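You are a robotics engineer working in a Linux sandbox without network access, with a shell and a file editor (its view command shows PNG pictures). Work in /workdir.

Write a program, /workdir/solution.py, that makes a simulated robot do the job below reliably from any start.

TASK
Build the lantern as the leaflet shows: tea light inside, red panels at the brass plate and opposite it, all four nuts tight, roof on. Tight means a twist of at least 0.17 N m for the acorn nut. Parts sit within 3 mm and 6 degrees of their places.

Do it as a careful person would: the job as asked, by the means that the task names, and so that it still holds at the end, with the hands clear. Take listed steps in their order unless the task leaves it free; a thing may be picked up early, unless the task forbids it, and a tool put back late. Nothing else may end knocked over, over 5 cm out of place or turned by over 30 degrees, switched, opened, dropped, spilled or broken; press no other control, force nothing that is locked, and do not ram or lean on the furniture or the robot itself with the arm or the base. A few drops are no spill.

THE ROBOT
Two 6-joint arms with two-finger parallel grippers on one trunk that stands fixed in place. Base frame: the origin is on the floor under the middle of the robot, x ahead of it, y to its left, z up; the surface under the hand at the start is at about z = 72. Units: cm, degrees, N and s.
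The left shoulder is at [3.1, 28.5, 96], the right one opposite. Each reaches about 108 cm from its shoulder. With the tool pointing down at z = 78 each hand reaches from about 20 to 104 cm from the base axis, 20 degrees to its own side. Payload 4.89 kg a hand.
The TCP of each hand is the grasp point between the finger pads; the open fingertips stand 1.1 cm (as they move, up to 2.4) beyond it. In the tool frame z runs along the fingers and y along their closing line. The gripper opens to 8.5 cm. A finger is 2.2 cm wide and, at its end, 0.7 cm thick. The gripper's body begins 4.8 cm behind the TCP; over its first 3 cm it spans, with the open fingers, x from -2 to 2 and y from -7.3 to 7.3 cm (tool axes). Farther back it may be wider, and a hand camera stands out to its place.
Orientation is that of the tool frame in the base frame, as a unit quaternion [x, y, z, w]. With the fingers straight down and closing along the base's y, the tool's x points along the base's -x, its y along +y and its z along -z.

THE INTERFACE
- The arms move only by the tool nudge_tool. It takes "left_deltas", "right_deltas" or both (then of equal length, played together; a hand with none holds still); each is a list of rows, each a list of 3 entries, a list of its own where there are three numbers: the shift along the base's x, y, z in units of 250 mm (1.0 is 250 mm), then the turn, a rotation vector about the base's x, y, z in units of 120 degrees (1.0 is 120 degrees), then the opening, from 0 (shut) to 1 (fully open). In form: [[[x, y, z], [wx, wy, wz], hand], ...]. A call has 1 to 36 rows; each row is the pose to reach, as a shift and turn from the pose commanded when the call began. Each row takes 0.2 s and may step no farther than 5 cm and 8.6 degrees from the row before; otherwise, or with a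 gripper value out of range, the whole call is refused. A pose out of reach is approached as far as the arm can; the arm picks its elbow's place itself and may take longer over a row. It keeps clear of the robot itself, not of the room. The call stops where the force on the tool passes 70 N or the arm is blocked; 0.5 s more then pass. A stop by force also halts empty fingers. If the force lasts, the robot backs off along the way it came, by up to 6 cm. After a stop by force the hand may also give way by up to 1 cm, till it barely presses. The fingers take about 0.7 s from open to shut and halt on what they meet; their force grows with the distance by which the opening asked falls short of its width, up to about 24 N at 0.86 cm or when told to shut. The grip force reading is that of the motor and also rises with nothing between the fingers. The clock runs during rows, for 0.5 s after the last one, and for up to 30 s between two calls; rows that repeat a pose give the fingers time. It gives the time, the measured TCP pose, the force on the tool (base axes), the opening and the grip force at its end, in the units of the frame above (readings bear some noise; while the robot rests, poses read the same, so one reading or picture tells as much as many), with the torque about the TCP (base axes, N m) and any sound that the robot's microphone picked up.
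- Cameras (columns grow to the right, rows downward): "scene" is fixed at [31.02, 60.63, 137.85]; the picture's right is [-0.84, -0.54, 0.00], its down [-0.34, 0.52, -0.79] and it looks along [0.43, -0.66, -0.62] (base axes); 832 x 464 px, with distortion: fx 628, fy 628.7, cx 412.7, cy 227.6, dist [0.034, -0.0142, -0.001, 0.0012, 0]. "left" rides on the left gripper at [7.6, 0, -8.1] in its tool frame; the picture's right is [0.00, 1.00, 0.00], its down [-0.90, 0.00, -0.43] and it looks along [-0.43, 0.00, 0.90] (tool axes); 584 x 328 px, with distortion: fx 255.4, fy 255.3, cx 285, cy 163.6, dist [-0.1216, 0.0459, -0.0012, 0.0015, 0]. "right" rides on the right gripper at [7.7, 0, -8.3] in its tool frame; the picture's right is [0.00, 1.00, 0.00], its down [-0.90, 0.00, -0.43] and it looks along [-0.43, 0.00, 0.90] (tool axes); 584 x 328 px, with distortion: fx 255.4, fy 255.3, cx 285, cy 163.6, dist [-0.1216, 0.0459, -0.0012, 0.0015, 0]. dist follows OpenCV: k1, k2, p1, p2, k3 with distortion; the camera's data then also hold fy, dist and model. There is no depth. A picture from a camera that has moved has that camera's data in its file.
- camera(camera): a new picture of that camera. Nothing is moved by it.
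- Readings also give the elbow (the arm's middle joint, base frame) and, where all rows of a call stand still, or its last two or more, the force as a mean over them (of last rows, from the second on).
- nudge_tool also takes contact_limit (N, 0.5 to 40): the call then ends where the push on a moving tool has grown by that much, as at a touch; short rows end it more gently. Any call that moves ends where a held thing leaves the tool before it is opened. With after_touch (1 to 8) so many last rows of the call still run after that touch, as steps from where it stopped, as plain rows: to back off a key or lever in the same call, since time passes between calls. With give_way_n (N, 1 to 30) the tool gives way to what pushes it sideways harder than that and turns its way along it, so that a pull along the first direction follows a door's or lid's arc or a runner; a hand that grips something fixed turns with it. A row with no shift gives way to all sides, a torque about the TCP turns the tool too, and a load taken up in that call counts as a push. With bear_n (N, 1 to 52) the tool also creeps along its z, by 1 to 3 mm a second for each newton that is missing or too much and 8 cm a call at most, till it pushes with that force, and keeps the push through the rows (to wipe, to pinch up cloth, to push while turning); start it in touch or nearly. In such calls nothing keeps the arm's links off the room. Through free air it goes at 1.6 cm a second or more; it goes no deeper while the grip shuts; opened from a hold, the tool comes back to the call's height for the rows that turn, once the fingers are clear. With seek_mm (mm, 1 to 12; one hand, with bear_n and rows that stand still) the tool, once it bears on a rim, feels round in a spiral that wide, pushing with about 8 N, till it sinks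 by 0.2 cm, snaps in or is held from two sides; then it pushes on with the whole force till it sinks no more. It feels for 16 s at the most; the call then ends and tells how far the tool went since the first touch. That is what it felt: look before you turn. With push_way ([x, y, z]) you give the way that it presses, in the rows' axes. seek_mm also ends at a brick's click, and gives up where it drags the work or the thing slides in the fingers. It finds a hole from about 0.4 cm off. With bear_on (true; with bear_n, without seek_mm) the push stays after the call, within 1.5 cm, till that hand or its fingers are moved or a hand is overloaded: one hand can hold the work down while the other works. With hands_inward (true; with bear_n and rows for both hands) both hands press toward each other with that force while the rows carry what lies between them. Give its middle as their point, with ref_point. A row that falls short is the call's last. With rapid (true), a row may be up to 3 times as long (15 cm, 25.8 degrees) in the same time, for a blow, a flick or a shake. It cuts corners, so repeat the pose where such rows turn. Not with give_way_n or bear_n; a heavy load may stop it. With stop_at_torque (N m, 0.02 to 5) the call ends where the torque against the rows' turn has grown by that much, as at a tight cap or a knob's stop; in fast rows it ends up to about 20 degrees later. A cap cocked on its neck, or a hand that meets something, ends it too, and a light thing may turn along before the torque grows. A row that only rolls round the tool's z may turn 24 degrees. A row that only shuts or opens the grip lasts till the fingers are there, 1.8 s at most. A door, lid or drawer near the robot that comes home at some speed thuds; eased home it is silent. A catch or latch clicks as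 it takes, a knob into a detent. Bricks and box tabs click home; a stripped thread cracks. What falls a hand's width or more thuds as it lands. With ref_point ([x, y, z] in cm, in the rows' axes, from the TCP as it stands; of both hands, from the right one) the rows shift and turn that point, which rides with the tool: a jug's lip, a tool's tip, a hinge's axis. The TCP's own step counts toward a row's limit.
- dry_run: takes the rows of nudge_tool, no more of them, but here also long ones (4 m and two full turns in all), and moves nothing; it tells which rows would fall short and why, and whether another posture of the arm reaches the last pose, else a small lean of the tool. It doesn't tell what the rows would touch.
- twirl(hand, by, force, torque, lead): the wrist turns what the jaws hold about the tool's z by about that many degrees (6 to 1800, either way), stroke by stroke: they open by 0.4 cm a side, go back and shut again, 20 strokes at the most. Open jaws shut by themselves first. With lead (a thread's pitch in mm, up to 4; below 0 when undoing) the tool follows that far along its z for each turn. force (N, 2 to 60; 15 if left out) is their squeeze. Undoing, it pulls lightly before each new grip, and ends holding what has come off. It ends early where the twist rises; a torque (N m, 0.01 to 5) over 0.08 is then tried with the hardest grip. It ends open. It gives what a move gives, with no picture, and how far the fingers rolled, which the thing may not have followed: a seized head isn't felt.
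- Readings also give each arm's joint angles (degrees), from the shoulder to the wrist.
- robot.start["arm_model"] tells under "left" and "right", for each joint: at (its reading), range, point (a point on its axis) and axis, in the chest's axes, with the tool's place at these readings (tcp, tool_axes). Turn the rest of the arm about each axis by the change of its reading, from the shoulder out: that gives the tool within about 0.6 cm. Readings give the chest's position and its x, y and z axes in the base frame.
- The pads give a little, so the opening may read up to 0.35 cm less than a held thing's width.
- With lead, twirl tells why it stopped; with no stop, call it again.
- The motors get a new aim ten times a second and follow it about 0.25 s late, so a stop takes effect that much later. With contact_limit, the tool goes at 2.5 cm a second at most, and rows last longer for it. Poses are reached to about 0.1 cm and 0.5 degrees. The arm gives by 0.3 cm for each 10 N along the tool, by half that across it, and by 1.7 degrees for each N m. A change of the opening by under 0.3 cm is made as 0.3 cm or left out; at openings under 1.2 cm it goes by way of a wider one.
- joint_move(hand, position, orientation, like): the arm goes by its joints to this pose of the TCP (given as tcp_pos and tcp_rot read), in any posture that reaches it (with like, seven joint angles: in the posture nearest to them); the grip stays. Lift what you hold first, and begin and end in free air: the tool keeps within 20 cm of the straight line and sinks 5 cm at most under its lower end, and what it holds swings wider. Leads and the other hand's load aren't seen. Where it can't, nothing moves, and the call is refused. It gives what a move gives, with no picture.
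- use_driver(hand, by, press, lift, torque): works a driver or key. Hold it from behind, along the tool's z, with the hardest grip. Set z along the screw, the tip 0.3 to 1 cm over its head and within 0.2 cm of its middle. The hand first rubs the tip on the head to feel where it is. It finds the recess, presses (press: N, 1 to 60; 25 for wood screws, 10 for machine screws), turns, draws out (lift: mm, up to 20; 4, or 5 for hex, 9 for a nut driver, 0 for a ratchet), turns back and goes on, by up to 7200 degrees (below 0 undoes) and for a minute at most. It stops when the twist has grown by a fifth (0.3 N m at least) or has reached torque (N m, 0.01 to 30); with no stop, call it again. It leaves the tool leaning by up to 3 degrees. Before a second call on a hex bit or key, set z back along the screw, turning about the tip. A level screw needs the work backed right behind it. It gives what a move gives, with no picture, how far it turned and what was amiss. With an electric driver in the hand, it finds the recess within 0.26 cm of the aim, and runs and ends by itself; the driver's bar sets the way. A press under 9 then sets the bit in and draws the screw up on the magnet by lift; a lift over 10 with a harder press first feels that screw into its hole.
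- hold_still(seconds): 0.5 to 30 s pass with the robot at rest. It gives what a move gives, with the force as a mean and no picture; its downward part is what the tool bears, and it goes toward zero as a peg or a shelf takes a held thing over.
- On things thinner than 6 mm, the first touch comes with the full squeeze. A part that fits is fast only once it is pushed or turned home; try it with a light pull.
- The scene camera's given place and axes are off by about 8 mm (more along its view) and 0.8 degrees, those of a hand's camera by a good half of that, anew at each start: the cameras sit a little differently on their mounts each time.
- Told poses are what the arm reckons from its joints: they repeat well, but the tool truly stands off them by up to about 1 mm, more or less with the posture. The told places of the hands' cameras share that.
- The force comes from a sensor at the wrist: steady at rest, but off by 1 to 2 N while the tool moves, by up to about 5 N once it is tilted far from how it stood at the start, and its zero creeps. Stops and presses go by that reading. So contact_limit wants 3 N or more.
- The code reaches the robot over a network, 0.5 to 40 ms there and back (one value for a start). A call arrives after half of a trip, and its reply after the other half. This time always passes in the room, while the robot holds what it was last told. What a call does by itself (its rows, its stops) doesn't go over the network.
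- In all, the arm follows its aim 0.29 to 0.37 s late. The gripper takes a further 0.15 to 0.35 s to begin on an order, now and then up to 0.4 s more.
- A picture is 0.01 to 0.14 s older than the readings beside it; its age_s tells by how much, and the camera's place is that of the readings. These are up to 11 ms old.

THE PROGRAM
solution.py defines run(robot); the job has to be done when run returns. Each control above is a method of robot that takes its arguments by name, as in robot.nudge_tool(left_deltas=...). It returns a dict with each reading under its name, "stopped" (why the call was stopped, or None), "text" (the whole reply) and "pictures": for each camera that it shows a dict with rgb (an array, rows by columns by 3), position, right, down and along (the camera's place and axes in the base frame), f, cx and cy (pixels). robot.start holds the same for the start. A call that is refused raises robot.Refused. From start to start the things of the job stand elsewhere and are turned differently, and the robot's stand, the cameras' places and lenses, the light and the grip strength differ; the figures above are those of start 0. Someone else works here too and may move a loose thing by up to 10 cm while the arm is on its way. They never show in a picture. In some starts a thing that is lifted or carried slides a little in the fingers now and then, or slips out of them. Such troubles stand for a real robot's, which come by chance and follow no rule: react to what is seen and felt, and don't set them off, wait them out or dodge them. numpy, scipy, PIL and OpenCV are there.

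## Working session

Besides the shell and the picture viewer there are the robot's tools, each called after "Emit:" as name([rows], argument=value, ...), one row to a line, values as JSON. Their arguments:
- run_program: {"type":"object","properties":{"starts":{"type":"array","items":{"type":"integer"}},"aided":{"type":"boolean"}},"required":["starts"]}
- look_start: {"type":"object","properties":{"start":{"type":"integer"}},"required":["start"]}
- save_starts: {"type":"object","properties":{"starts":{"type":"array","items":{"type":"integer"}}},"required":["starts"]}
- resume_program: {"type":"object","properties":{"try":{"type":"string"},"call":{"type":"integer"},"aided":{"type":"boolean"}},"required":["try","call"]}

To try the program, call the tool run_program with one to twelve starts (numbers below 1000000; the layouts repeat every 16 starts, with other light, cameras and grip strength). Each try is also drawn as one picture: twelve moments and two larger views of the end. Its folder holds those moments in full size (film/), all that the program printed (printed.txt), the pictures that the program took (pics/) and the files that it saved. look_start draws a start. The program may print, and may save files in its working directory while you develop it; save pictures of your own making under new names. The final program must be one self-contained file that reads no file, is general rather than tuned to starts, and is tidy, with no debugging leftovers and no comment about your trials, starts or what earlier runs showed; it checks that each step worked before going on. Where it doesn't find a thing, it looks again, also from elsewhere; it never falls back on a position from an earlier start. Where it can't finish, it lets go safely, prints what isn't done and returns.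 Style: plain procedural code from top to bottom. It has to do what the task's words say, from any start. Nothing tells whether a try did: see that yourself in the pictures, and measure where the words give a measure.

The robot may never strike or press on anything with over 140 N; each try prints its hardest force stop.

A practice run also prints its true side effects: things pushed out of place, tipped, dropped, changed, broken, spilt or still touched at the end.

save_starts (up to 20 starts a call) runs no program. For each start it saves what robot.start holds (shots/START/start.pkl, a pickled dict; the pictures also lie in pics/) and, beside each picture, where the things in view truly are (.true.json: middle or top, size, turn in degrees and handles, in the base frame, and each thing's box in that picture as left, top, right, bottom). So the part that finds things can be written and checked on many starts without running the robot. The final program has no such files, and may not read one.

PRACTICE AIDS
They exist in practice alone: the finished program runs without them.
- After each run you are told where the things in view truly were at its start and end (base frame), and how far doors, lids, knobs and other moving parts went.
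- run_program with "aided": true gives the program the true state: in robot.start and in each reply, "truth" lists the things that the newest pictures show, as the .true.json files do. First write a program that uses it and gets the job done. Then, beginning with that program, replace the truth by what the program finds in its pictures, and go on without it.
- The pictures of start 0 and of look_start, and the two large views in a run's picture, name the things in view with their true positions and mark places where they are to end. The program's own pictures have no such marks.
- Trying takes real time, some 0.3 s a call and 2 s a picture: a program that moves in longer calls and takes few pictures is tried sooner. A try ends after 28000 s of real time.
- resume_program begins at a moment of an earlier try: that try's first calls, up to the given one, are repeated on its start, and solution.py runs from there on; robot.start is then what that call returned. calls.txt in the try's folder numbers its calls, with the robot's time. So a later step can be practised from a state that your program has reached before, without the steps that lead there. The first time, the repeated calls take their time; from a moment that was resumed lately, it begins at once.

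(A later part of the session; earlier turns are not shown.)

```bash
cd /workdir; cat src/a_head.py src/b_robot.py src/c_parts.py
```

```text
"""Builds the star and tree lantern.

Units are cm, degrees, N and N m. A pose is a 4x4 matrix in the robot's base frame. A part's own frame has
its origin in the middle of its foot and z pointing up. A box is a row of its centre, axes and half sizes.
"""
import contextlib
import itertools

import cv2
import numpy as np
from numpy.linalg import inv, norm
from scipy.ndimage import maximum_filter
from scipy.spatial.transform import Rotation

HANDS = ("left", "right")
OTHER = dict(zip(HANDS, HANDS[::-1]))
X, Y, Z = np.eye(3)

# What is known so far: the robot, its last reply, the openings asked for, the cameras' mounts and the things.
STATE = {}


class Trouble(Exception):
    """A step did not work."""


# ---------------------------------------------------------------------------------------------- geometry

def pose(place=(0, 0, 0), turn=(0, 0, 0)):
    matrix = np.eye(4)
    matrix[:3, :3] = cv2.Rodrigues(np.radians(np.asarray(turn, float)))[0]
    matrix[:3, 3] = place
    return matrix


def spin(degrees):
    return pose(turn=degrees * Z)


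def shifted(at, by):
    return pose(by) @ at


def placed(at, place):
    return shifted(at, place - at[:3, 3])


def apply(at, points):
    return np.asarray(points, float) @ at[:3, :3].T + at[:3, 3]


def turn_of(at):
    return Rotation.from_matrix(at[:3, :3]).as_rotvec(degrees=True)


def angle(a, b):
    return np.degrees(np.arctan2(norm(np.cross(a, b)), np.dot(a, b)))


def tilt_of(at):
    return angle(at[:3, 2], Z)


def yaw_of(at):
    return np.degrees(np.arctan2(at[1, 0] - at[0, 1], at[0, 0] + at[1, 1]))


def distance(a, b):
    return norm(a[:3, 3] - b[:3, 3])


def box(x, y, z):
    """The box that spans the given ranges."""
    spans = np.array([x, y, z], float)
    return np.concatenate([spans.mean(1), np.eye(3).ravel(), np.abs(spans[:, 1] - spans[:, 0]) / 2])[None]


def moved(at, boxes):
    axes = boxes[:, 3:12].reshape(-1, 3, 3) @ at[:3, :3].T
    return np.hstack([apply(at, boxes[:, :3]), axes.reshape(-1, 9), boxes[:, 12:]])


def gap(these, those):
    """The least distance between two sets of boxes, by separating axes; below 0 where they overlap."""
    apart = these[:, None, :3] - those[None, :, :3]
    near = norm(apart, axis=2) - norm(these[:, None, 12:], axis=2) - norm(those[None, :, 12:], axis=2) < 3
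    i, j = np.nonzero(near)
    if not len(i):
        return 3.0
    a, b = these[i, 3:12].reshape(-1, 3, 3), those[j, 3:12].reshape(-1, 3, 3)
    axes = np.concatenate([a, b, np.cross(a[:, :, None], b[:, None]).reshape(-1, 9, 3)], axis=1)
    lengths = norm(axes, axis=2)
    spread = (np.abs(axes @ a.transpose(0, 2, 1)) @ these[i, 12:, None]
              + np.abs(axes @ b.transpose(0, 2, 1)) @ those[j, 12:, None])
    gaps = (np.abs(axes @ apart[i, j][:, :, None]) - spread)[:, :, 0] / np.maximum(lengths, 1e-6)
    return min(3.0, np.where(lengths > 1e-3, gaps, -np.inf).max(axis=1).min())


def hidden(eye, points, boxes, slack=0.25):
    """Which points have a box between them and the eye."""
    rays, axes = points - eye, boxes[:, 3:12].reshape(-1, 3, 3)
    start, along = axes @ (eye - boxes[:, :3])[:, :, None], axes @ rays.T + 1e-12
    middle, half = -start / along, boxes[:, 12:, None] / np.abs(along)
    enter, leave = (middle - half).max(axis=1), (middle + half).min(axis=1)
    return ((enter < leave) & (leave > 0) & (enter < 1 - slack / norm(rays, axis=1))).any(axis=0)


# --------------------------------------------------------------------------------------------- the robot

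DOWN = pose(turn=180 * Y)
SHOULDERS = {"left": np.array([6.0, 42.0, 96.0]), "right": np.array([6.0, -42.0, 96.0])}
FULL_OPENING = 8.5
LINK_RADIUS = 6.7


def tip_depth(opening):
    """How far the fingertips stand beyond the TCP."""
    return np.sqrt(5.6 ** 2 - (opening / 2 - 0.6) ** 2) - 3.2


def hand_boxes(opening):
    """The fingers, the gripper's body, the camera and the wrist, in the tool's frame."""
    tip, inner = tip_depth(opening), opening / 2
    boxes = [box((-1.9, 1.9), (-4.0, 4.0), (-10.3, -4.8)), box((-3.8, 3.8), (-3.8, 3.8), (-19, -10.2)),
             box((-5.6, -3.5), (-1.7, 1.7), (-12.4, -7.9)), box((3.7, 10.0), (-1.3, 1.3), (-12.6, -8.4)),
             box((-6, 6), (-6, 6), (-31, -19))]
    for side in (-1, 1):
        boxes += [box((-1.1, 1.1), (side * inner, side * (inner + 0.8)), (tip - 2.0, tip)),
                  box((-1.15, 1.15), (side * inner, side * (inner + 1.35)), (tip - 4.0, tip - 2.0)),
                  box((-1.4, 1.4), (side * inner, side * (inner + 2.9)), (tip - 5.6, tip - 4.0)),
                  box((-1.9, 1.9), (side * 0.8 * inner, side * min(inner + 4.4, 7.2)), (-7.5, tip - 5.6)),
                  box((-1.0, 1.0), (side * 3, side * 7.2), (-9.5, -5.5))]
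    return np.vstack(boxes)


def lean_and_yaw(tool):
    """A tool's orientation as a lean from pointing straight down (rotation vector) and a turn about that."""
    axis = np.cross(-Z, tool[:3, 2])
    lean = axis / max(norm(axis), 1e-9) * angle(-Z, tool[:3, 2])
    return lean, yaw_of(pose(turn=-lean) @ tool @ DOWN)


def tool_pose(place, yaw=0.0, lean=(0, 0, 0)):
    return pose(place, lean) @ spin(yaw) @ DOWN


def arm_links(hand, tool):
    """For a pose of the tool: the arm's heading, and from the shoulder its forearm's end, its bend and its wrist."""
    wrist, offset = apply(tool, -24.2 * Z) - SHOULDERS[hand], 13.4 if hand == "left" else -13.4
    heading = np.arctan2(wrist[1], wrist[0]) + np.arcsin(offset / max(norm(wrist[:2]), 14))
    ahead, across = np.array([np.cos(heading), np.sin(heading), 0]), np.array([-np.sin(heading), np.cos(heading), 0])
    link = np.cross(tool[:3, 2], across)
    bend = wrist - 10 * link / norm(link)
    return ahead, bend + offset * across, bend, wrist


def spare_reach(hand, tool):
    """How much farther the arm could stretch at this pose; below 0 if it can't take the pose."""
    lean, yaw = lean_and_yaw(tool)
    _, forearm_end, bend, wrist = arm_links(hand, tool)
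    if norm(wrist[:2]) < 28 or norm(lean) > 56 or abs(yaw) > 136 or angle(bend - wrist, tool[:3, 0]) > 160:
        return -10.0
    return 81.0 - norm(forearm_end)


def clearance(hand, tool, shape, others):
    """How far some boxes that ride on the tool, and the arm's links behind them, stay from other boxes."""
    ahead, forearm_end, bend, wrist = arm_links(hand, tool)
    span = min(norm(forearm_end), 81.6)
    rise = np.arctan2(forearm_end[2], forearm_end @ ahead) + np.arccos((span ** 2 + 270) / (85 * span))
    elbow = 42.5 * (np.cos(rise) * ahead + np.sin(rise) * Z)
    points = SHOULDERS[hand] + np.vstack([np.linspace(forearm_end, elbow, 12), np.linspace(bend, wrist, 4),
                                          np.linspace(1.2 * forearm_end - 0.2 * bend, bend, 7)])
    local = others[:, 3:12].reshape(-1, 3, 3) @ (points.T - others[:, :3, None])
    links = norm(np.maximum(np.abs(local) - others[:, 12:, None], 0), axis=1).min() - LINK_RADIUS
    return min(links, gap(moved(tool, shape), others))


def reading(hand, name):
    return np.array(STATE["reply"][f"{hand}_{name}"], float)


def tool_of(hand):
    return pose(reading(hand, "tcp_pos"), Rotation.from_quat(reading(hand, "tcp_rot")).as_rotvec(degrees=True))


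def between(start, goal, step):
    """Poses from start to goal; the wrist never winds through its stop."""
    (lean, yaw), (goal_lean, goal_yaw) = lean_and_yaw(start), lean_and_yaw(goal)
    count = int(max(distance(start, goal) / step, np.hypot(norm(goal_lean - lean), goal_yaw - yaw) / 7.5)) + 1
    return [tool_pose(start[:3, 3] + s * (goal[:3, 3] - start[:3, 3]), yaw + s * (goal_yaw - yaw),
                      lean + s * (goal_lean - lean)) for s in np.arange(1, count + 1) / count]


def follow(hand, path, opening=None, rest=0, **options):
    """Plays a list of tool poses. Returns why the arm stopped early, or None."""
    if opening is not None:
        STATE["opening"][hand] = min(opening, FULL_OPENING)
    path = list(path) + [path[-1]] * rest
    start = tool_of(hand)
    while path:
        count = next((i for i, at in enumerate(path[:36]) if norm(turn_of(at @ inv(start))) > 160), 36)
        rows = [[list((at[:3, 3] - start[:3, 3]) / 25), list(turn_of(at @ inv(start)) / 120),
                 STATE["opening"][hand] / FULL_OPENING] for at in path[:count]]
        try:
            STATE["reply"] = STATE["robot"].nudge_tool(**{f"{hand}_deltas": rows}, **options)
        except STATE["robot"].Refused as refusal:
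            raise Trouble(f"a move was refused ({refusal})") from refusal
        if STATE["reply"]["stopped"]:
            return STATE["reply"]["stopped"]
        if "leant on" in STATE["reply"]["text"]:
            return "the arm touched something"
        start, path = path[:count][-1], path[count:]
    return None


def move(hand, *goals, step=4.0, **options):
    stations = [tool_of(hand), *goals]
    return follow(hand, [at for a, b in zip(stations, goals) for at in between(a, b, step)], **options)


def shift(hand, by, **options):
    return move(hand, shifted(tool_of(hand), by), **options)


def set_opening(hand, opening):
    follow(hand, [tool_of(hand)], opening)
    return float(reading(hand, "opening"))


# --------------------------------------------------------------------------------------------- the parts

CORNERS = np.array([(1, 1), (-1, 1), (-1, -1), (1, -1)], float)
RODS = 4.8 * CORNERS
NO_BOXES = np.zeros((0, 15))


def flat(outline, z):
    return np.column_stack([outline, np.full(len(outline), z)])


def circle(radius, count=24):
    turns = np.arange(count) * 2 * np.pi / count
    return radius * np.column_stack([np.cos(turns), np.sin(turns)])


def prism(outline, low, high):
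    return np.vstack([flat(outline, low), flat(outline, high)])


def lathe(*profile):
    return np.vstack([flat(circle(radius), z) for radius, z in profile])


def column(half, low, high, at=(0, 0)):
    return box((at[0] - half, at[0] + half), (at[1] - half, at[1] + half), (low, high))


def drum(radius, low, high):
    bar = box((-radius, radius), (-0.38 * radius, 0.38 * radius), (low, high))
    return np.vstack([moved(spin(turn), bar) for turn in (0, 45, 90, 135)])


def four_times(boxes):
    return np.vstack([moved(spin(turn), boxes) for turn in (0, 90, 180, 270)])


def panel(colour, half_motif):
    motif = np.array(half_motif + [(-x, z) for x, z in half_motif[::-1] if x])
    return {"hulls": [(prism(CORNERS * (4.15, 0.15), 0, 8.9), colour)],
            "loops": [(np.insert(motif, 1, 0.15 * side, axis=1), side * Y, colour, -1) for side in (-1, 1)],
            "boxes": box((-4.15, 4.15), (-0.15, 0.15), (0, 8.9)), "shades": NO_BOXES, "middle": 4.45, "period": 180}


# A part is seen by the edges of convex hulls and of flat loops. A loop faces one way and has its colour inside (1)
# or around it (-1). The boxes enclose the part, and the shades hide its own edges. The part looks the same after
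# a turn by its period, which is 0 if it is round.
FRAME_BARS = four_times(box((3, 6.5), (-6.5, 6.5), (0, 0.8)))
PARTS = {
    "base": {
        "hulls": [(prism(6.5 * CORNERS, 0, 1.8), "walnut")]
        + [(prism(rod + circle(0.3, 12), 11.3, 12.3), "steel") for rod in RODS],
        "loops": [], "boxes": column(6.5, 0, 1.8), "middle": 0.9, "period": 90,
        "shades": four_times(np.vstack([box((6.5, 7.8), (-3.1, 3.1), (0, 1.15)), column(0.3, 1.8, 11, RODS[0])]))},
    "tea light": {
        "hulls": [(lathe((1.83, 0), (1.85, 1.85)), "white"), (lathe((0.25, 2), (0.4, 2.7), (0.06, 3.7)), "amber")],
        "loops": [], "boxes": np.vstack([drum(1.85, 0, 1.85), column(0.35, 1.85, 3.7)]),
        "shades": np.vstack([drum(1.6, 0.1, 1.75), column(0.22, 1.85, 3.4)]), "middle": 0.95, "period": 0},
    "post": {
        "hulls": [(prism(CORNERS, 0, 9.6), "wood")],
        "loops": [(flat(outline, z), side * Z, "dark", 1) for z, side in ((0, -1), (9.6, 1))
                  for outline in [circle(0.37)] + [0.2 * CORNERS + 0.8 * way for way in circle(1, 4)]]
        + [(apply(spin(turn), np.insert(CORNERS * (0.2, 4.8) + (0, 4.8), 0, 1, axis=1)), apply(spin(turn), X), "dark", 1)
           for turn in (0, 90, 180, 270)],
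        "boxes": column(1, 0, 9.6), "shades": NO_BOXES, "middle": 4.8, "period": 90},
    "red panel": panel("red", [(0, 7.48), (0.79, 5.57), (2.85, 5.41), (1.28, 4.06), (1.76, 2.05), (0, 3.13)]),
    "green panel": panel("green", [(0, 7.6), (1.25, 5.82), (0.62, 5.82), (1.85, 4.17), (1.05, 4.17), (2.5, 2.35),
                                   (0.42, 2.35), (0.42, 1.4)]),
    "frame": {
        "hulls": [(prism(6.5 * CORNERS, 0, 0.8), "walnut")],
        "loops": [(flat(3 * CORNERS, z), side * Z, "walnut", -1) for z in (0, 0.8) for side in (-1, 1)]
        + [(flat(rod + circle(0.38), z), side * Z, "dark", 1) for rod in RODS for z, side in ((0, -1), (0.8, 1))],
        "boxes": FRAME_BARS, "shades": FRAME_BARS, "middle": 0.4, "period": 90},
    "nut": {
        "hulls": [(lathe((0.8, 0), (1.2, 0.4), (1.2, 1.2), (1.11, 1.66), (0.85, 2.05), (0.46, 2.31), (0, 2.4)), "brass")],
        "loops": [(flat(circle(0.33), 0), -Z, "dark", 1)],
        "boxes": np.vstack([drum(1.2, 0.3, 1.7), drum(0.8, 0, 2.3)]), "shades": NO_BOXES, "middle": 1.2, "period": 0},
    "roof": {
        "hulls": [(np.vstack([prism(3.5 * CORNERS, 0.55, 0.85), flat(0.4 * CORNERS, 3)]), "red"),
                  (lathe((0.87, 3.55), (0.87, 4.9)), "wood")],
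        "loops": [], "shades": np.vstack([column(2.0, 0, 1.7), column(0.55, 1.7, 4.8)]), "middle": 1.2, "period": 90,
        "boxes": np.vstack([column(2.9, 0, 0.55), column(3.5, 0.55, 1.1), column(2.4, 1.1, 2), column(1.1, 2, 2.8),
                            drum(0.87, 2.8, 4.9)])},
}

# Where the parts belong, in the leaflet's order and in the frame of the base, whose brass plate is on its -x side.
SLOTS = {
    "tea light": [pose(1.2 * Z)],
    "post": [pose((*rod, 1.2)) for rod in RODS],
    "red panel": [spin(turn) @ pose((0, 4.8, 1.8)) for turn in (90, 270)],
    "green panel": [spin(turn) @ pose((0, 4.8, 1.8)) for turn in (0, 180)],
    "frame": [pose(10.8 * Z)],
    "nut": [pose((*rod, 11.6)) for rod in RODS],
    "roof": [pose(11.05 * Z)],
}

# The work board with its holders and what stands round it, seen from the middle of the base's foot.
ROWS = (-7, -1, 5, 11)
PINS = np.vstack([column(0.3, 0, 1.7, (x, 15)) for x in ROWS] + [column(0.3, 1.8, 12.3, rod) for rod in RODS])
HOLDERS = np.vstack(
    [four_times(box((6.5, 7.7), (-3, 3), (0, 1)))]
    + [box((x + 0.2 * side, x + 1.2 * side), (23, 30), (0, 1.2)) for x in ROWS for side in (-1, 1)]
    + [box((x - 0.6, x + 0.6), (-34.6, -19.4), (0, 1.2)) for x in (2.3, 11.7)])
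TABLE, BOARD = box((-39, 45), (-48, 70), (-9, -0.9)), box((-12.1, 15.9), (-36, 36), (-5, 0))
LEAFLET, LAUNDRY = moved(pose(19.6 * X, 30 * Y), box((0, 8), (-21, 21), (-2, 30))), box((-16, 30), (38.5, 70), (-1, 6))
BENCH = np.vstack([TABLE, BOARD, LEAFLET, LAUNDRY, PARTS["base"]["boxes"], HOLDERS])


def middle_of(kind, at):
    return apply(at, PARTS[kind]["middle"] * Z)


def foot_of(kind, at):
    """The height of a part's lowest point."""
    return min(apply(at, corners)[:, 2].min() for corners, _ in PARTS[kind]["hulls"] + [([0 * Z], None)])


def boxes_of(thing):
    return moved(thing["at"], PARTS[thing["kind"]]["boxes"])


def at_the_lantern(thing):
    """Whether a thing is on, in or over the base."""
    return gap(boxes_of(thing), moved(STATE["bench"], column(6.5, 0, 30))) < 0.2


def obstacles(but=None, pins=True, giver=True):
    """The boxes of the bench, of all known things but one, and of a hand that holds something out."""
    boxes = [moved(STATE["bench"], np.vstack([BENCH, PINS]) if pins else BENCH)]
    if giver and STATE["giver"]:
        boxes.append(moved(tool_of(STATE["giver"]), hand_boxes(reading(STATE["giver"], "opening"))))
    return np.vstack(boxes + [boxes_of(thing) for thing in STATE["things"] if thing is not but])
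```

```bash
cd /workdir; cat src/d_camera.py src/e_fit.py src/f_search.py
```

```text
# ---------------------------------------------------------------------------------------------- pictures

def take_view(hand):
    """A picture of a hand's camera, with all that is needed to use it later."""
    picture = STATE["robot"].camera(camera=hand)["pictures"][hand]
    told = pose(picture["position"])
    told[:3, :3] = Rotation.from_matrix(np.array([picture[k] for k in ("right", "down", "along")]).T).as_matrix()
    return {"hand": hand, "told": told, "tool": tool_of(hand), "opening": float(reading(hand, "opening")),
            "rgb": cv2.GaussianBlur(np.asarray(picture["rgb"], np.float32), (0, 0), 0.7),
            "focal": np.array([picture["f"], picture.get("fy", picture["f"])]),
            "middle": np.array([picture["cx"], picture["cy"]]),
            "dist": np.array(picture.get("dist", np.zeros(5)), float), "maps": {}}


def camera_of(view):
    return view["told"] @ STATE["mount_error"][view["hand"]]


def project(view, points):
    local = apply(inv(camera_of(view)), points)
    x, y = np.clip(local[:, :2] / np.maximum(local[:, 2:], 1e-3), -2, 2).T
    k1, k2, p1, p2, k3 = view["dist"]
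    r2 = x * x + y * y
    gain = 1 + r2 * (k1 + r2 * (k2 + r2 * k3))
    return np.stack([x * gain + 2 * p1 * x * y + p2 * (r2 + 2 * x * x),
                     y * gain + p1 * (r2 + 2 * y * y) + 2 * p2 * x * y], axis=1) * view["focal"] + view["middle"]


def sample(image, pixels):
    """The image's values at an array of pixels (rows by columns by 2)."""
    return cv2.remap(image, pixels.astype(np.float32), None, cv2.INTER_LINEAR, borderMode=cv2.BORDER_REPLICATE)


def in_sight(view, points, blockers):
    pixels = project(view, points)
    inside = ((pixels > 3) & (pixels < np.array(view["rgb"].shape[1::-1]) - 4)).all(axis=1)
    fingers = moved(view["tool"], hand_boxes(view["opening"])[5:]) + 0.06 * (np.arange(15) >= 12)
    return inside & ~hidden(camera_of(view)[:3, 3], points, np.vstack([blockers, fingers]))


def ramp(values, zero, one):
    return np.clip((values - zero) / (one - zero), 0, 1)


def colour_map(view, colour):
    """How much each pixel looks like a colour, judged against the pine board in the same camera."""
    if colour not in view["maps"]:
        red, green, blue = np.log((view["rgb"] + 6) / (STATE["pine"][view["hand"]] + 6)).transpose(2, 0, 1)
        warm, yellow = red - green, green - blue
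        rules = {
            "walnut": [(green, -0.15, -0.45), (warm - 0.6 * yellow, 0.0, 0.1), (yellow, 0.35, 0.2), (warm, 0.55, 0.4)],
            "wood": [(warm + yellow, 0.1, 0.4), (yellow, 0.05, 0.25), (yellow - 2 * warm, 0.4, 0.15)],
            "brass": [(yellow - 1.6 * warm, 0.1, 0.35), (yellow, 0.05, 0.3), (warm, -0.25, -0.12)],
            "amber": [(yellow, 0.1, 0.45), (warm, -0.2, -0.05)],
            "white": [(yellow, -0.02, -0.1), (warm, -0.25, -0.15), (warm, 0.03, -0.03), (green, -0.75, -0.45)],
            "red": [(warm - yellow, 0.3, 0.65)],
            "green": [(yellow - warm, 0.35, 0.65), (warm, -0.15, -0.35), (yellow, -0.05, 0.1)],
            "steel": [(warm + yellow, -0.08, -0.22), (warm, -0.3, -0.22)],
            "dark": [(green, -0.8, -1.6)],
        }
        view["maps"][colour] = np.prod([ramp(*rule) for rule in rules[colour]], axis=0).astype(np.float32)
    return view["maps"][colour]


# ------------------------------------------------------------------------------- fitting parts to pictures

def edge_points(view, kind, at, blockers):
    """Points on a part's visible edges: for each colour their places on the part and their ways outward."""
    part, eye = PARTS[kind], apply(inv(at), camera_of(view)[:3, 3])
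    lines = []
    for corners, colour in part["hulls"]:
        order = cv2.convexHull(project(view, apply(at, corners)).astype(np.float32), returnPoints=False)
        lines.append((corners[order[:, 0]], colour, 1))
    for corners, facing, colour, side in part["loops"]:
        if angle(facing, eye - corners.mean(axis=0)) < 72:
            lines.append((corners, colour, side))
    found = []
    for corners, colour, side in lines:
        corners = np.vstack([corners, corners[:1]])
        pixels = project(view, apply(at, corners))
        lengths = np.concatenate([[0], np.cumsum(norm(np.diff(pixels, axis=0), axis=1))])
        count = int(min(lengths[-1] / 3, 140)) if lengths[-1] > 15 else 0
        marks = (np.arange(count) + 0.5) * lengths[-1] / count
        points, ahead = (np.column_stack([np.interp(m, lengths, c) for c in corners.T]) for m in (marks, marks + 0.3))
        way = project(view, apply(at, ahead)) - project(view, apply(at, points))
        side = side * np.sign(cv2.contourArea(pixels.astype(np.float32), oriented=True))
        outward = side * way[:, ::-1] * (1, -1) / (norm(way, axis=1, keepdims=True) + 1e-9)
        found.append((points, outward, np.full(count, colour)))
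    points, outward, colours = (np.concatenate(column) for column in zip(*found))
    seen = in_sight(view, apply(at, points), np.vstack([blockers, moved(at, part["shades"])]))
    return points[seen], outward[seen], colours[seen]


def find_edges(view, pixels, outward, colours, reach):
    """How far outward from each pixel its colour ends, and how clearly."""
    steps = np.arange(-reach - 3, reach + 4)
    grid = pixels[:, None] + steps[:, None] * outward[:, None]
    rgb, share = sample(view["rgb"], grid), np.zeros(grid.shape[:2])
    for colour in set(colours):
        share[colours == colour] = sample(colour_map(view, colour), grid[colours == colour])
    slope = norm(rgb[:, 2:] - rgb[:, :-2], axis=2)[:, 1:-1]
    clear = np.clip(share[:, :-4] - share[:, 4:], 0, 1) * np.minimum(slope / 12, 1)
    best = 1 + (slope ** 0.5 * clear / (1 + (steps[2:-2] / reach) ** 2))[:, 1:-1].argmax(axis=1)
    before, peak, after = (slope[np.arange(len(best)), best + k] for k in (-1, 0, 1))
    between_steps = np.clip((after - before) / np.maximum(2 * (2 * peak - before - after), 1e-3), -1, 1)
    return steps[2:-2][best] + between_steps, clear[np.arange(len(best)), best]


def fit(kind, guess, views, blockers=NO_BOXES, play=(2, 2, 2, 30, 30, 30), reaches=(8, 6, 4, 3, 2, 2), pivot=None,
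        mount=False):
    """Fits a part's edges to pictures. It may shift and turn by about its play, along and round the pivot's axes.

    With mount, the camera's place on the hand is fitted too. Returns the pose and the share of the edges seen.
    """
    pivot = pose(middle_of(kind, guess)) if pivot is None else pivot
    spread = np.maximum([*play, 0.4] + [1, 1, 1, 1.5, 1.5, 1.5] * mount, 1e-3)
    values, share = np.zeros(len(spread)), 0.0

    def settle(values):
        if mount:
            STATE["mount_error"][views[0]["hand"]] = pose(values[7:10], values[10:])
        return pivot @ pose(values[:3], values[3:6]) @ inv(pivot) @ guess

    def misses(values):
        at = settle(values)
        return np.concatenate([((project(view, apply(at, points)) - edges) * outward).sum(axis=1) + values[6]
                               for view, points, outward, edges, _ in matches])

    for reach in reaches:
        at, matches = settle(values), []
        for view in views:
            points, outward, colours = edge_points(view, kind, at, blockers)
            if len(points):
                pixels = project(view, apply(at, points))
                offsets, clear = find_edges(view, pixels, outward, colours, reach)
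                matches.append((view, points, outward, pixels + offsets[:, None] * outward, clear))
        if not matches:
            return guess, 0.0
        clear, miss = np.concatenate([match[4] for match in matches]), misses(values)
        slopes = np.column_stack([(misses(values + step) - miss) / 1e-3 for step in 1e-3 * np.eye(len(values))])
        for scale in reach * np.array([0.7, 0.4, 0.25]):
            weights = 0.5 * clear / (1 + (miss / scale) ** 2) ** 2
            step = -np.linalg.solve(slopes.T * weights @ slopes + np.diag(spread ** -2.0),
                                    slopes.T @ (weights * miss) + values / spread ** 2)
            values, miss = values + step, miss + slopes @ step
        share = np.sum(np.minimum(2 * clear, 1) / (1 + (miss / 1.2) ** 4)) / (len(miss) + 8)
    return settle(values), share


# ------------------------------------------------------------------------------------- searching for parts

CELL, MARGIN = 0.5, 18
REGION = ((-47, 31), (-55, 49), (-3, 17))
FLOORS = np.array([-0.9, 0, 1.2, 1.8, 10.8, 11.6, 12.3])


def colour_volume(views, colour, known):
    """For each cell of the space over the bench, how well the pictures agree that it has a colour.

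    The fingers and the known boxes are left out of the pictures.
    """
    cells = np.stack(np.meshgrid(*(np.arange(*span, CELL) for span in REGION), indexing="ij"), axis=-1)
    sums = 0
    for view in views:
        clear = np.pad(np.ones(np.array(view["rgb"].shape[:2]) - 2, np.float32), 1)
        for row in np.vstack([known, moved(view["tool"], hand_boxes(view["opening"])[5:])]):
            corners = row[:3] + prism(CORNERS, -1, 1) * (row[12:] + 0.15) @ row[3:12].reshape(3, 3)
            cv2.fillConvexPoly(clear, cv2.convexHull(project(view, corners).astype(np.int32)), 0)
        if "cells" not in view:
            view["cells"] = project(view, apply(STATE["bench"], cells.reshape(-1, 3))).astype(np.float32)
        image = np.dstack([clear * colour_map(view, colour), clear])
        sums = sums + sample(image, view["cells"].reshape(len(cells), -1, 2))
    return (sums[..., 0] / np.maximum(sums[..., 1], 1.6)).reshape(cells.shape[:3]) ** 2


def attitudes(kind, upright):
    """The ways a part may be turned, as closely spaced as its size and shape call for."""
    period, length = PARTS[kind]["period"], np.ptp(PARTS[kind]["hulls"][0][0], axis=0).max()
    step = 90 / round(length / 1.6)
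    turns = [spin(turn) for turn in np.arange(0, period or 1, step * 0.7)]
    if upright or kind == "nut":
        return turns
    ways = [spin(heading) @ pose(turn=tilt * X) for tilt in np.arange(0, 181 if kind == "roof" else 91, step)
            for heading in np.linspace(0, 360, 1 + int(360 / step * np.sin(np.radians(tilt))), endpoint=False)]
    if "panel" in kind:
        return [way @ turn @ pose(turn=90 * X) for way in ways for turn in turns[:len(turns) // 2:2]]
    return [way @ turn for way in ways for turn in (turns[:1] if kind == "post" else turns[::2])]


def likely_poses(kind, views, upright, count):
    """Poses at which a part would rest, be filled with its colour and have none of it round it."""
    corners, colour = PARTS[kind]["hulls"][0]
    fixed = {"base": NO_BOXES, "frame": PARTS["base"]["boxes"]}.get(kind, HOLDERS)
    known = np.vstack([moved(STATE["bench"], fixed), *map(boxes_of, STATE["things"])])
    volume, half = colour_volume(views, colour, known), np.ptp(corners, axis=0) / 2
    volume = np.ascontiguousarray(volume.transpose(2, 0, 1))
    grid = np.array(list(itertools.product((-1, -0.4, 0.4, 1), (-1, -0.4, 0.4, 1), (-1, 0, 1))))
    inner, outer = grid * half * 0.7, grid[np.abs(grid).max(axis=1) == 1] * (half + 0.9)
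    if kind == "frame":
        window = np.abs(inner).max(axis=1) < 3
        inner, outer = inner[~window], np.vstack([outer, inner[window]])
    lifts = [pose((floor - foot_of(kind, turn)) * Z) @ turn
             for turn in attitudes(kind, upright) for floor in FLOORS[:3 if upright and kind != "nut" else None]]
    rows, columns = np.array(volume.shape[1:]) - 2 * MARGIN
    best, which = np.zeros((rows, columns), np.float32), np.zeros((rows, columns), int)
    for index, lift in enumerate(lifts):
        score = 0
        for points, weight in ((inner, 1.0), (outer, -0.8)):
            cells = apply(placed(lift, middle_of(kind, lift)[2] * Z), points) - REGION[2][0] * Z
            cells = np.clip(np.round(cells / CELL) + (MARGIN, MARGIN, 0), 0, (2 * MARGIN, 2 * MARGIN, len(volume) - 1))
            score += weight / len(points) * sum(volume[k, i:i + rows, j:j + columns] for i, j, k in cells.astype(int))
        which[score > best], best = index, np.maximum(score, best)
    peaks = np.argwhere((best == maximum_filter(best, 5)) & (best > 0.08))
    poses = []
    for cell in sorted(map(tuple, peaks), key=lambda cell: -best[cell]):
        lift, place = lifts[which[cell]], np.array(REGION)[:2, 0] + np.add(cell, MARGIN) * CELL
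        at = STATE["bench"] @ shifted(lift, [*(place - middle_of(kind, lift)[:2]), 0])
        if len(poses) < count and (kind == "base" or fits_in(kind, at, 1.3)):
            poses.append(at)
    return poses


def fits_in(kind, at, slack, thing=None):
    """Whether a part could rest there: it is next to something, and not inside it."""
    taken = any(norm(middle_of(kind, at) - middle_of(other["kind"], other["at"])) < 1.5
                and (other["kind"] == kind or "panel" in kind and "panel" in other["kind"])
                for other in STATE["things"] if other is not thing)
    return not taken and -slack < gap(moved(at, PARTS[kind]["boxes"]), obstacles(thing, pins=False)) < 1.5


def look_alikes(kind, at):
    """Poses that a part's rough shape doesn't tell from this one."""
    middle = pose(PARTS[kind]["middle"] * Z)
    if kind == "nut":
        return [pose(middle_of(kind, at), heading * Z) @ pose(turn=tilt * X) @ inv(middle)
                for tilt, count in ((0, 1), (45, 6), (90, 10), (125, 8), (180, 1))
                for heading in np.arange(count) * 360 / count]
    turns = {"tea light": [0 * X, 180 * X], "post": [0 * Z, 30 * Z, 60 * Z], "roof": [0 * Z, 30 * Z, 60 * Z]}
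    return [at @ middle @ pose(turn=turn) @ inv(middle)
            for turn in turns.get(kind, [k * 90 * Y for k in range(4 if "panel" in kind else 1)])]


def levelled(kind, at):
    """The poses near this one that have a face flat on a floor."""
    upward = at[:3, :3] @ (at[2, 0], at[2, 1], 0) / max(norm(at[2, :2]), 1e-9)
    rims = [np.cos(tilt) * at[:3, 2] + np.sin(tilt) * upward for tilt in np.radians([0, 45, 90, 123, 180])]
    face = max(np.vstack([at[:3, :3].T, -at[:3, :3].T]) if PARTS[kind]["period"] else rims, key=lambda way: way[2])
    axis, middle = np.cross(face, Z), middle_of(kind, at)
    level = pose(middle, axis / max(norm(axis), 1e-9) * angle(face, Z)) @ shifted(at, -middle)
    return [shifted(level, drop * Z) for drop in FLOORS + STATE["bench"][2, 3] - foot_of(kind, level)
            if angle(face, Z) < 20 and abs(drop) < 1.1]


def best_fit(kind, guesses, views, thing=None):
    """The best pose that a part can take near any of the guesses; one that is level or in its place is preferred."""
    blockers = obstacles(thing)[2:]
    results = sorted((fit(kind, at, views, blockers) for at in guesses), key=lambda result: -result[1])
    for level in [level for at, _ in results[:2] for level in levelled(kind, at)]:
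        at, share = fit(kind, level, views, blockers, (2, 2, 0.03, 0, 0, 30), (5, 3, 2, 2))
        results.append((at, share + 0.045))
    for slot in SLOTS[kind] if "base" in STATE else ():
        seat = STATE["base"] @ slot
        if norm(middle_of(kind, seat) - middle_of(kind, results[0][0])) < 1.3:
            at, share = fit(kind, seat, views, blockers, (0.1, 0.1, 0.3 if kind == "nut" else 0.03, 1, 1, 2), (3, 2, 2))
            results.append((at, share + 0.06))
    possible = [result for result in results if fits_in(kind, result[0], 0.8, thing)]
    return max(possible, key=lambda result: result[1], default=(guesses[0], 0.0))


def missing(kind):
    return len(SLOTS[kind]) - sum(thing["kind"] == kind for thing in STATE["things"])


def search(kind, views, upright, former):
    """Adds the parts of a kind that the pictures show to the known things, the clearest first."""
    while missing(kind):
        guesses = likely_poses(kind, views, upright, 4) + [thing["at"] for thing in former if thing["kind"] == kind]
        found = [best_fit(kind, [at] if kind == "nut" else look_alikes(kind, at), views)
                 for at in guesses if fits_in(kind, at, 1.3)]
        at, share = max(found, key=lambda result: result[1], default=(None, 0))
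        if share < (0.5 if upright else 0.42):
            return
        STATE["things"].append({"kind": kind, "at": at, "slot": None})
```

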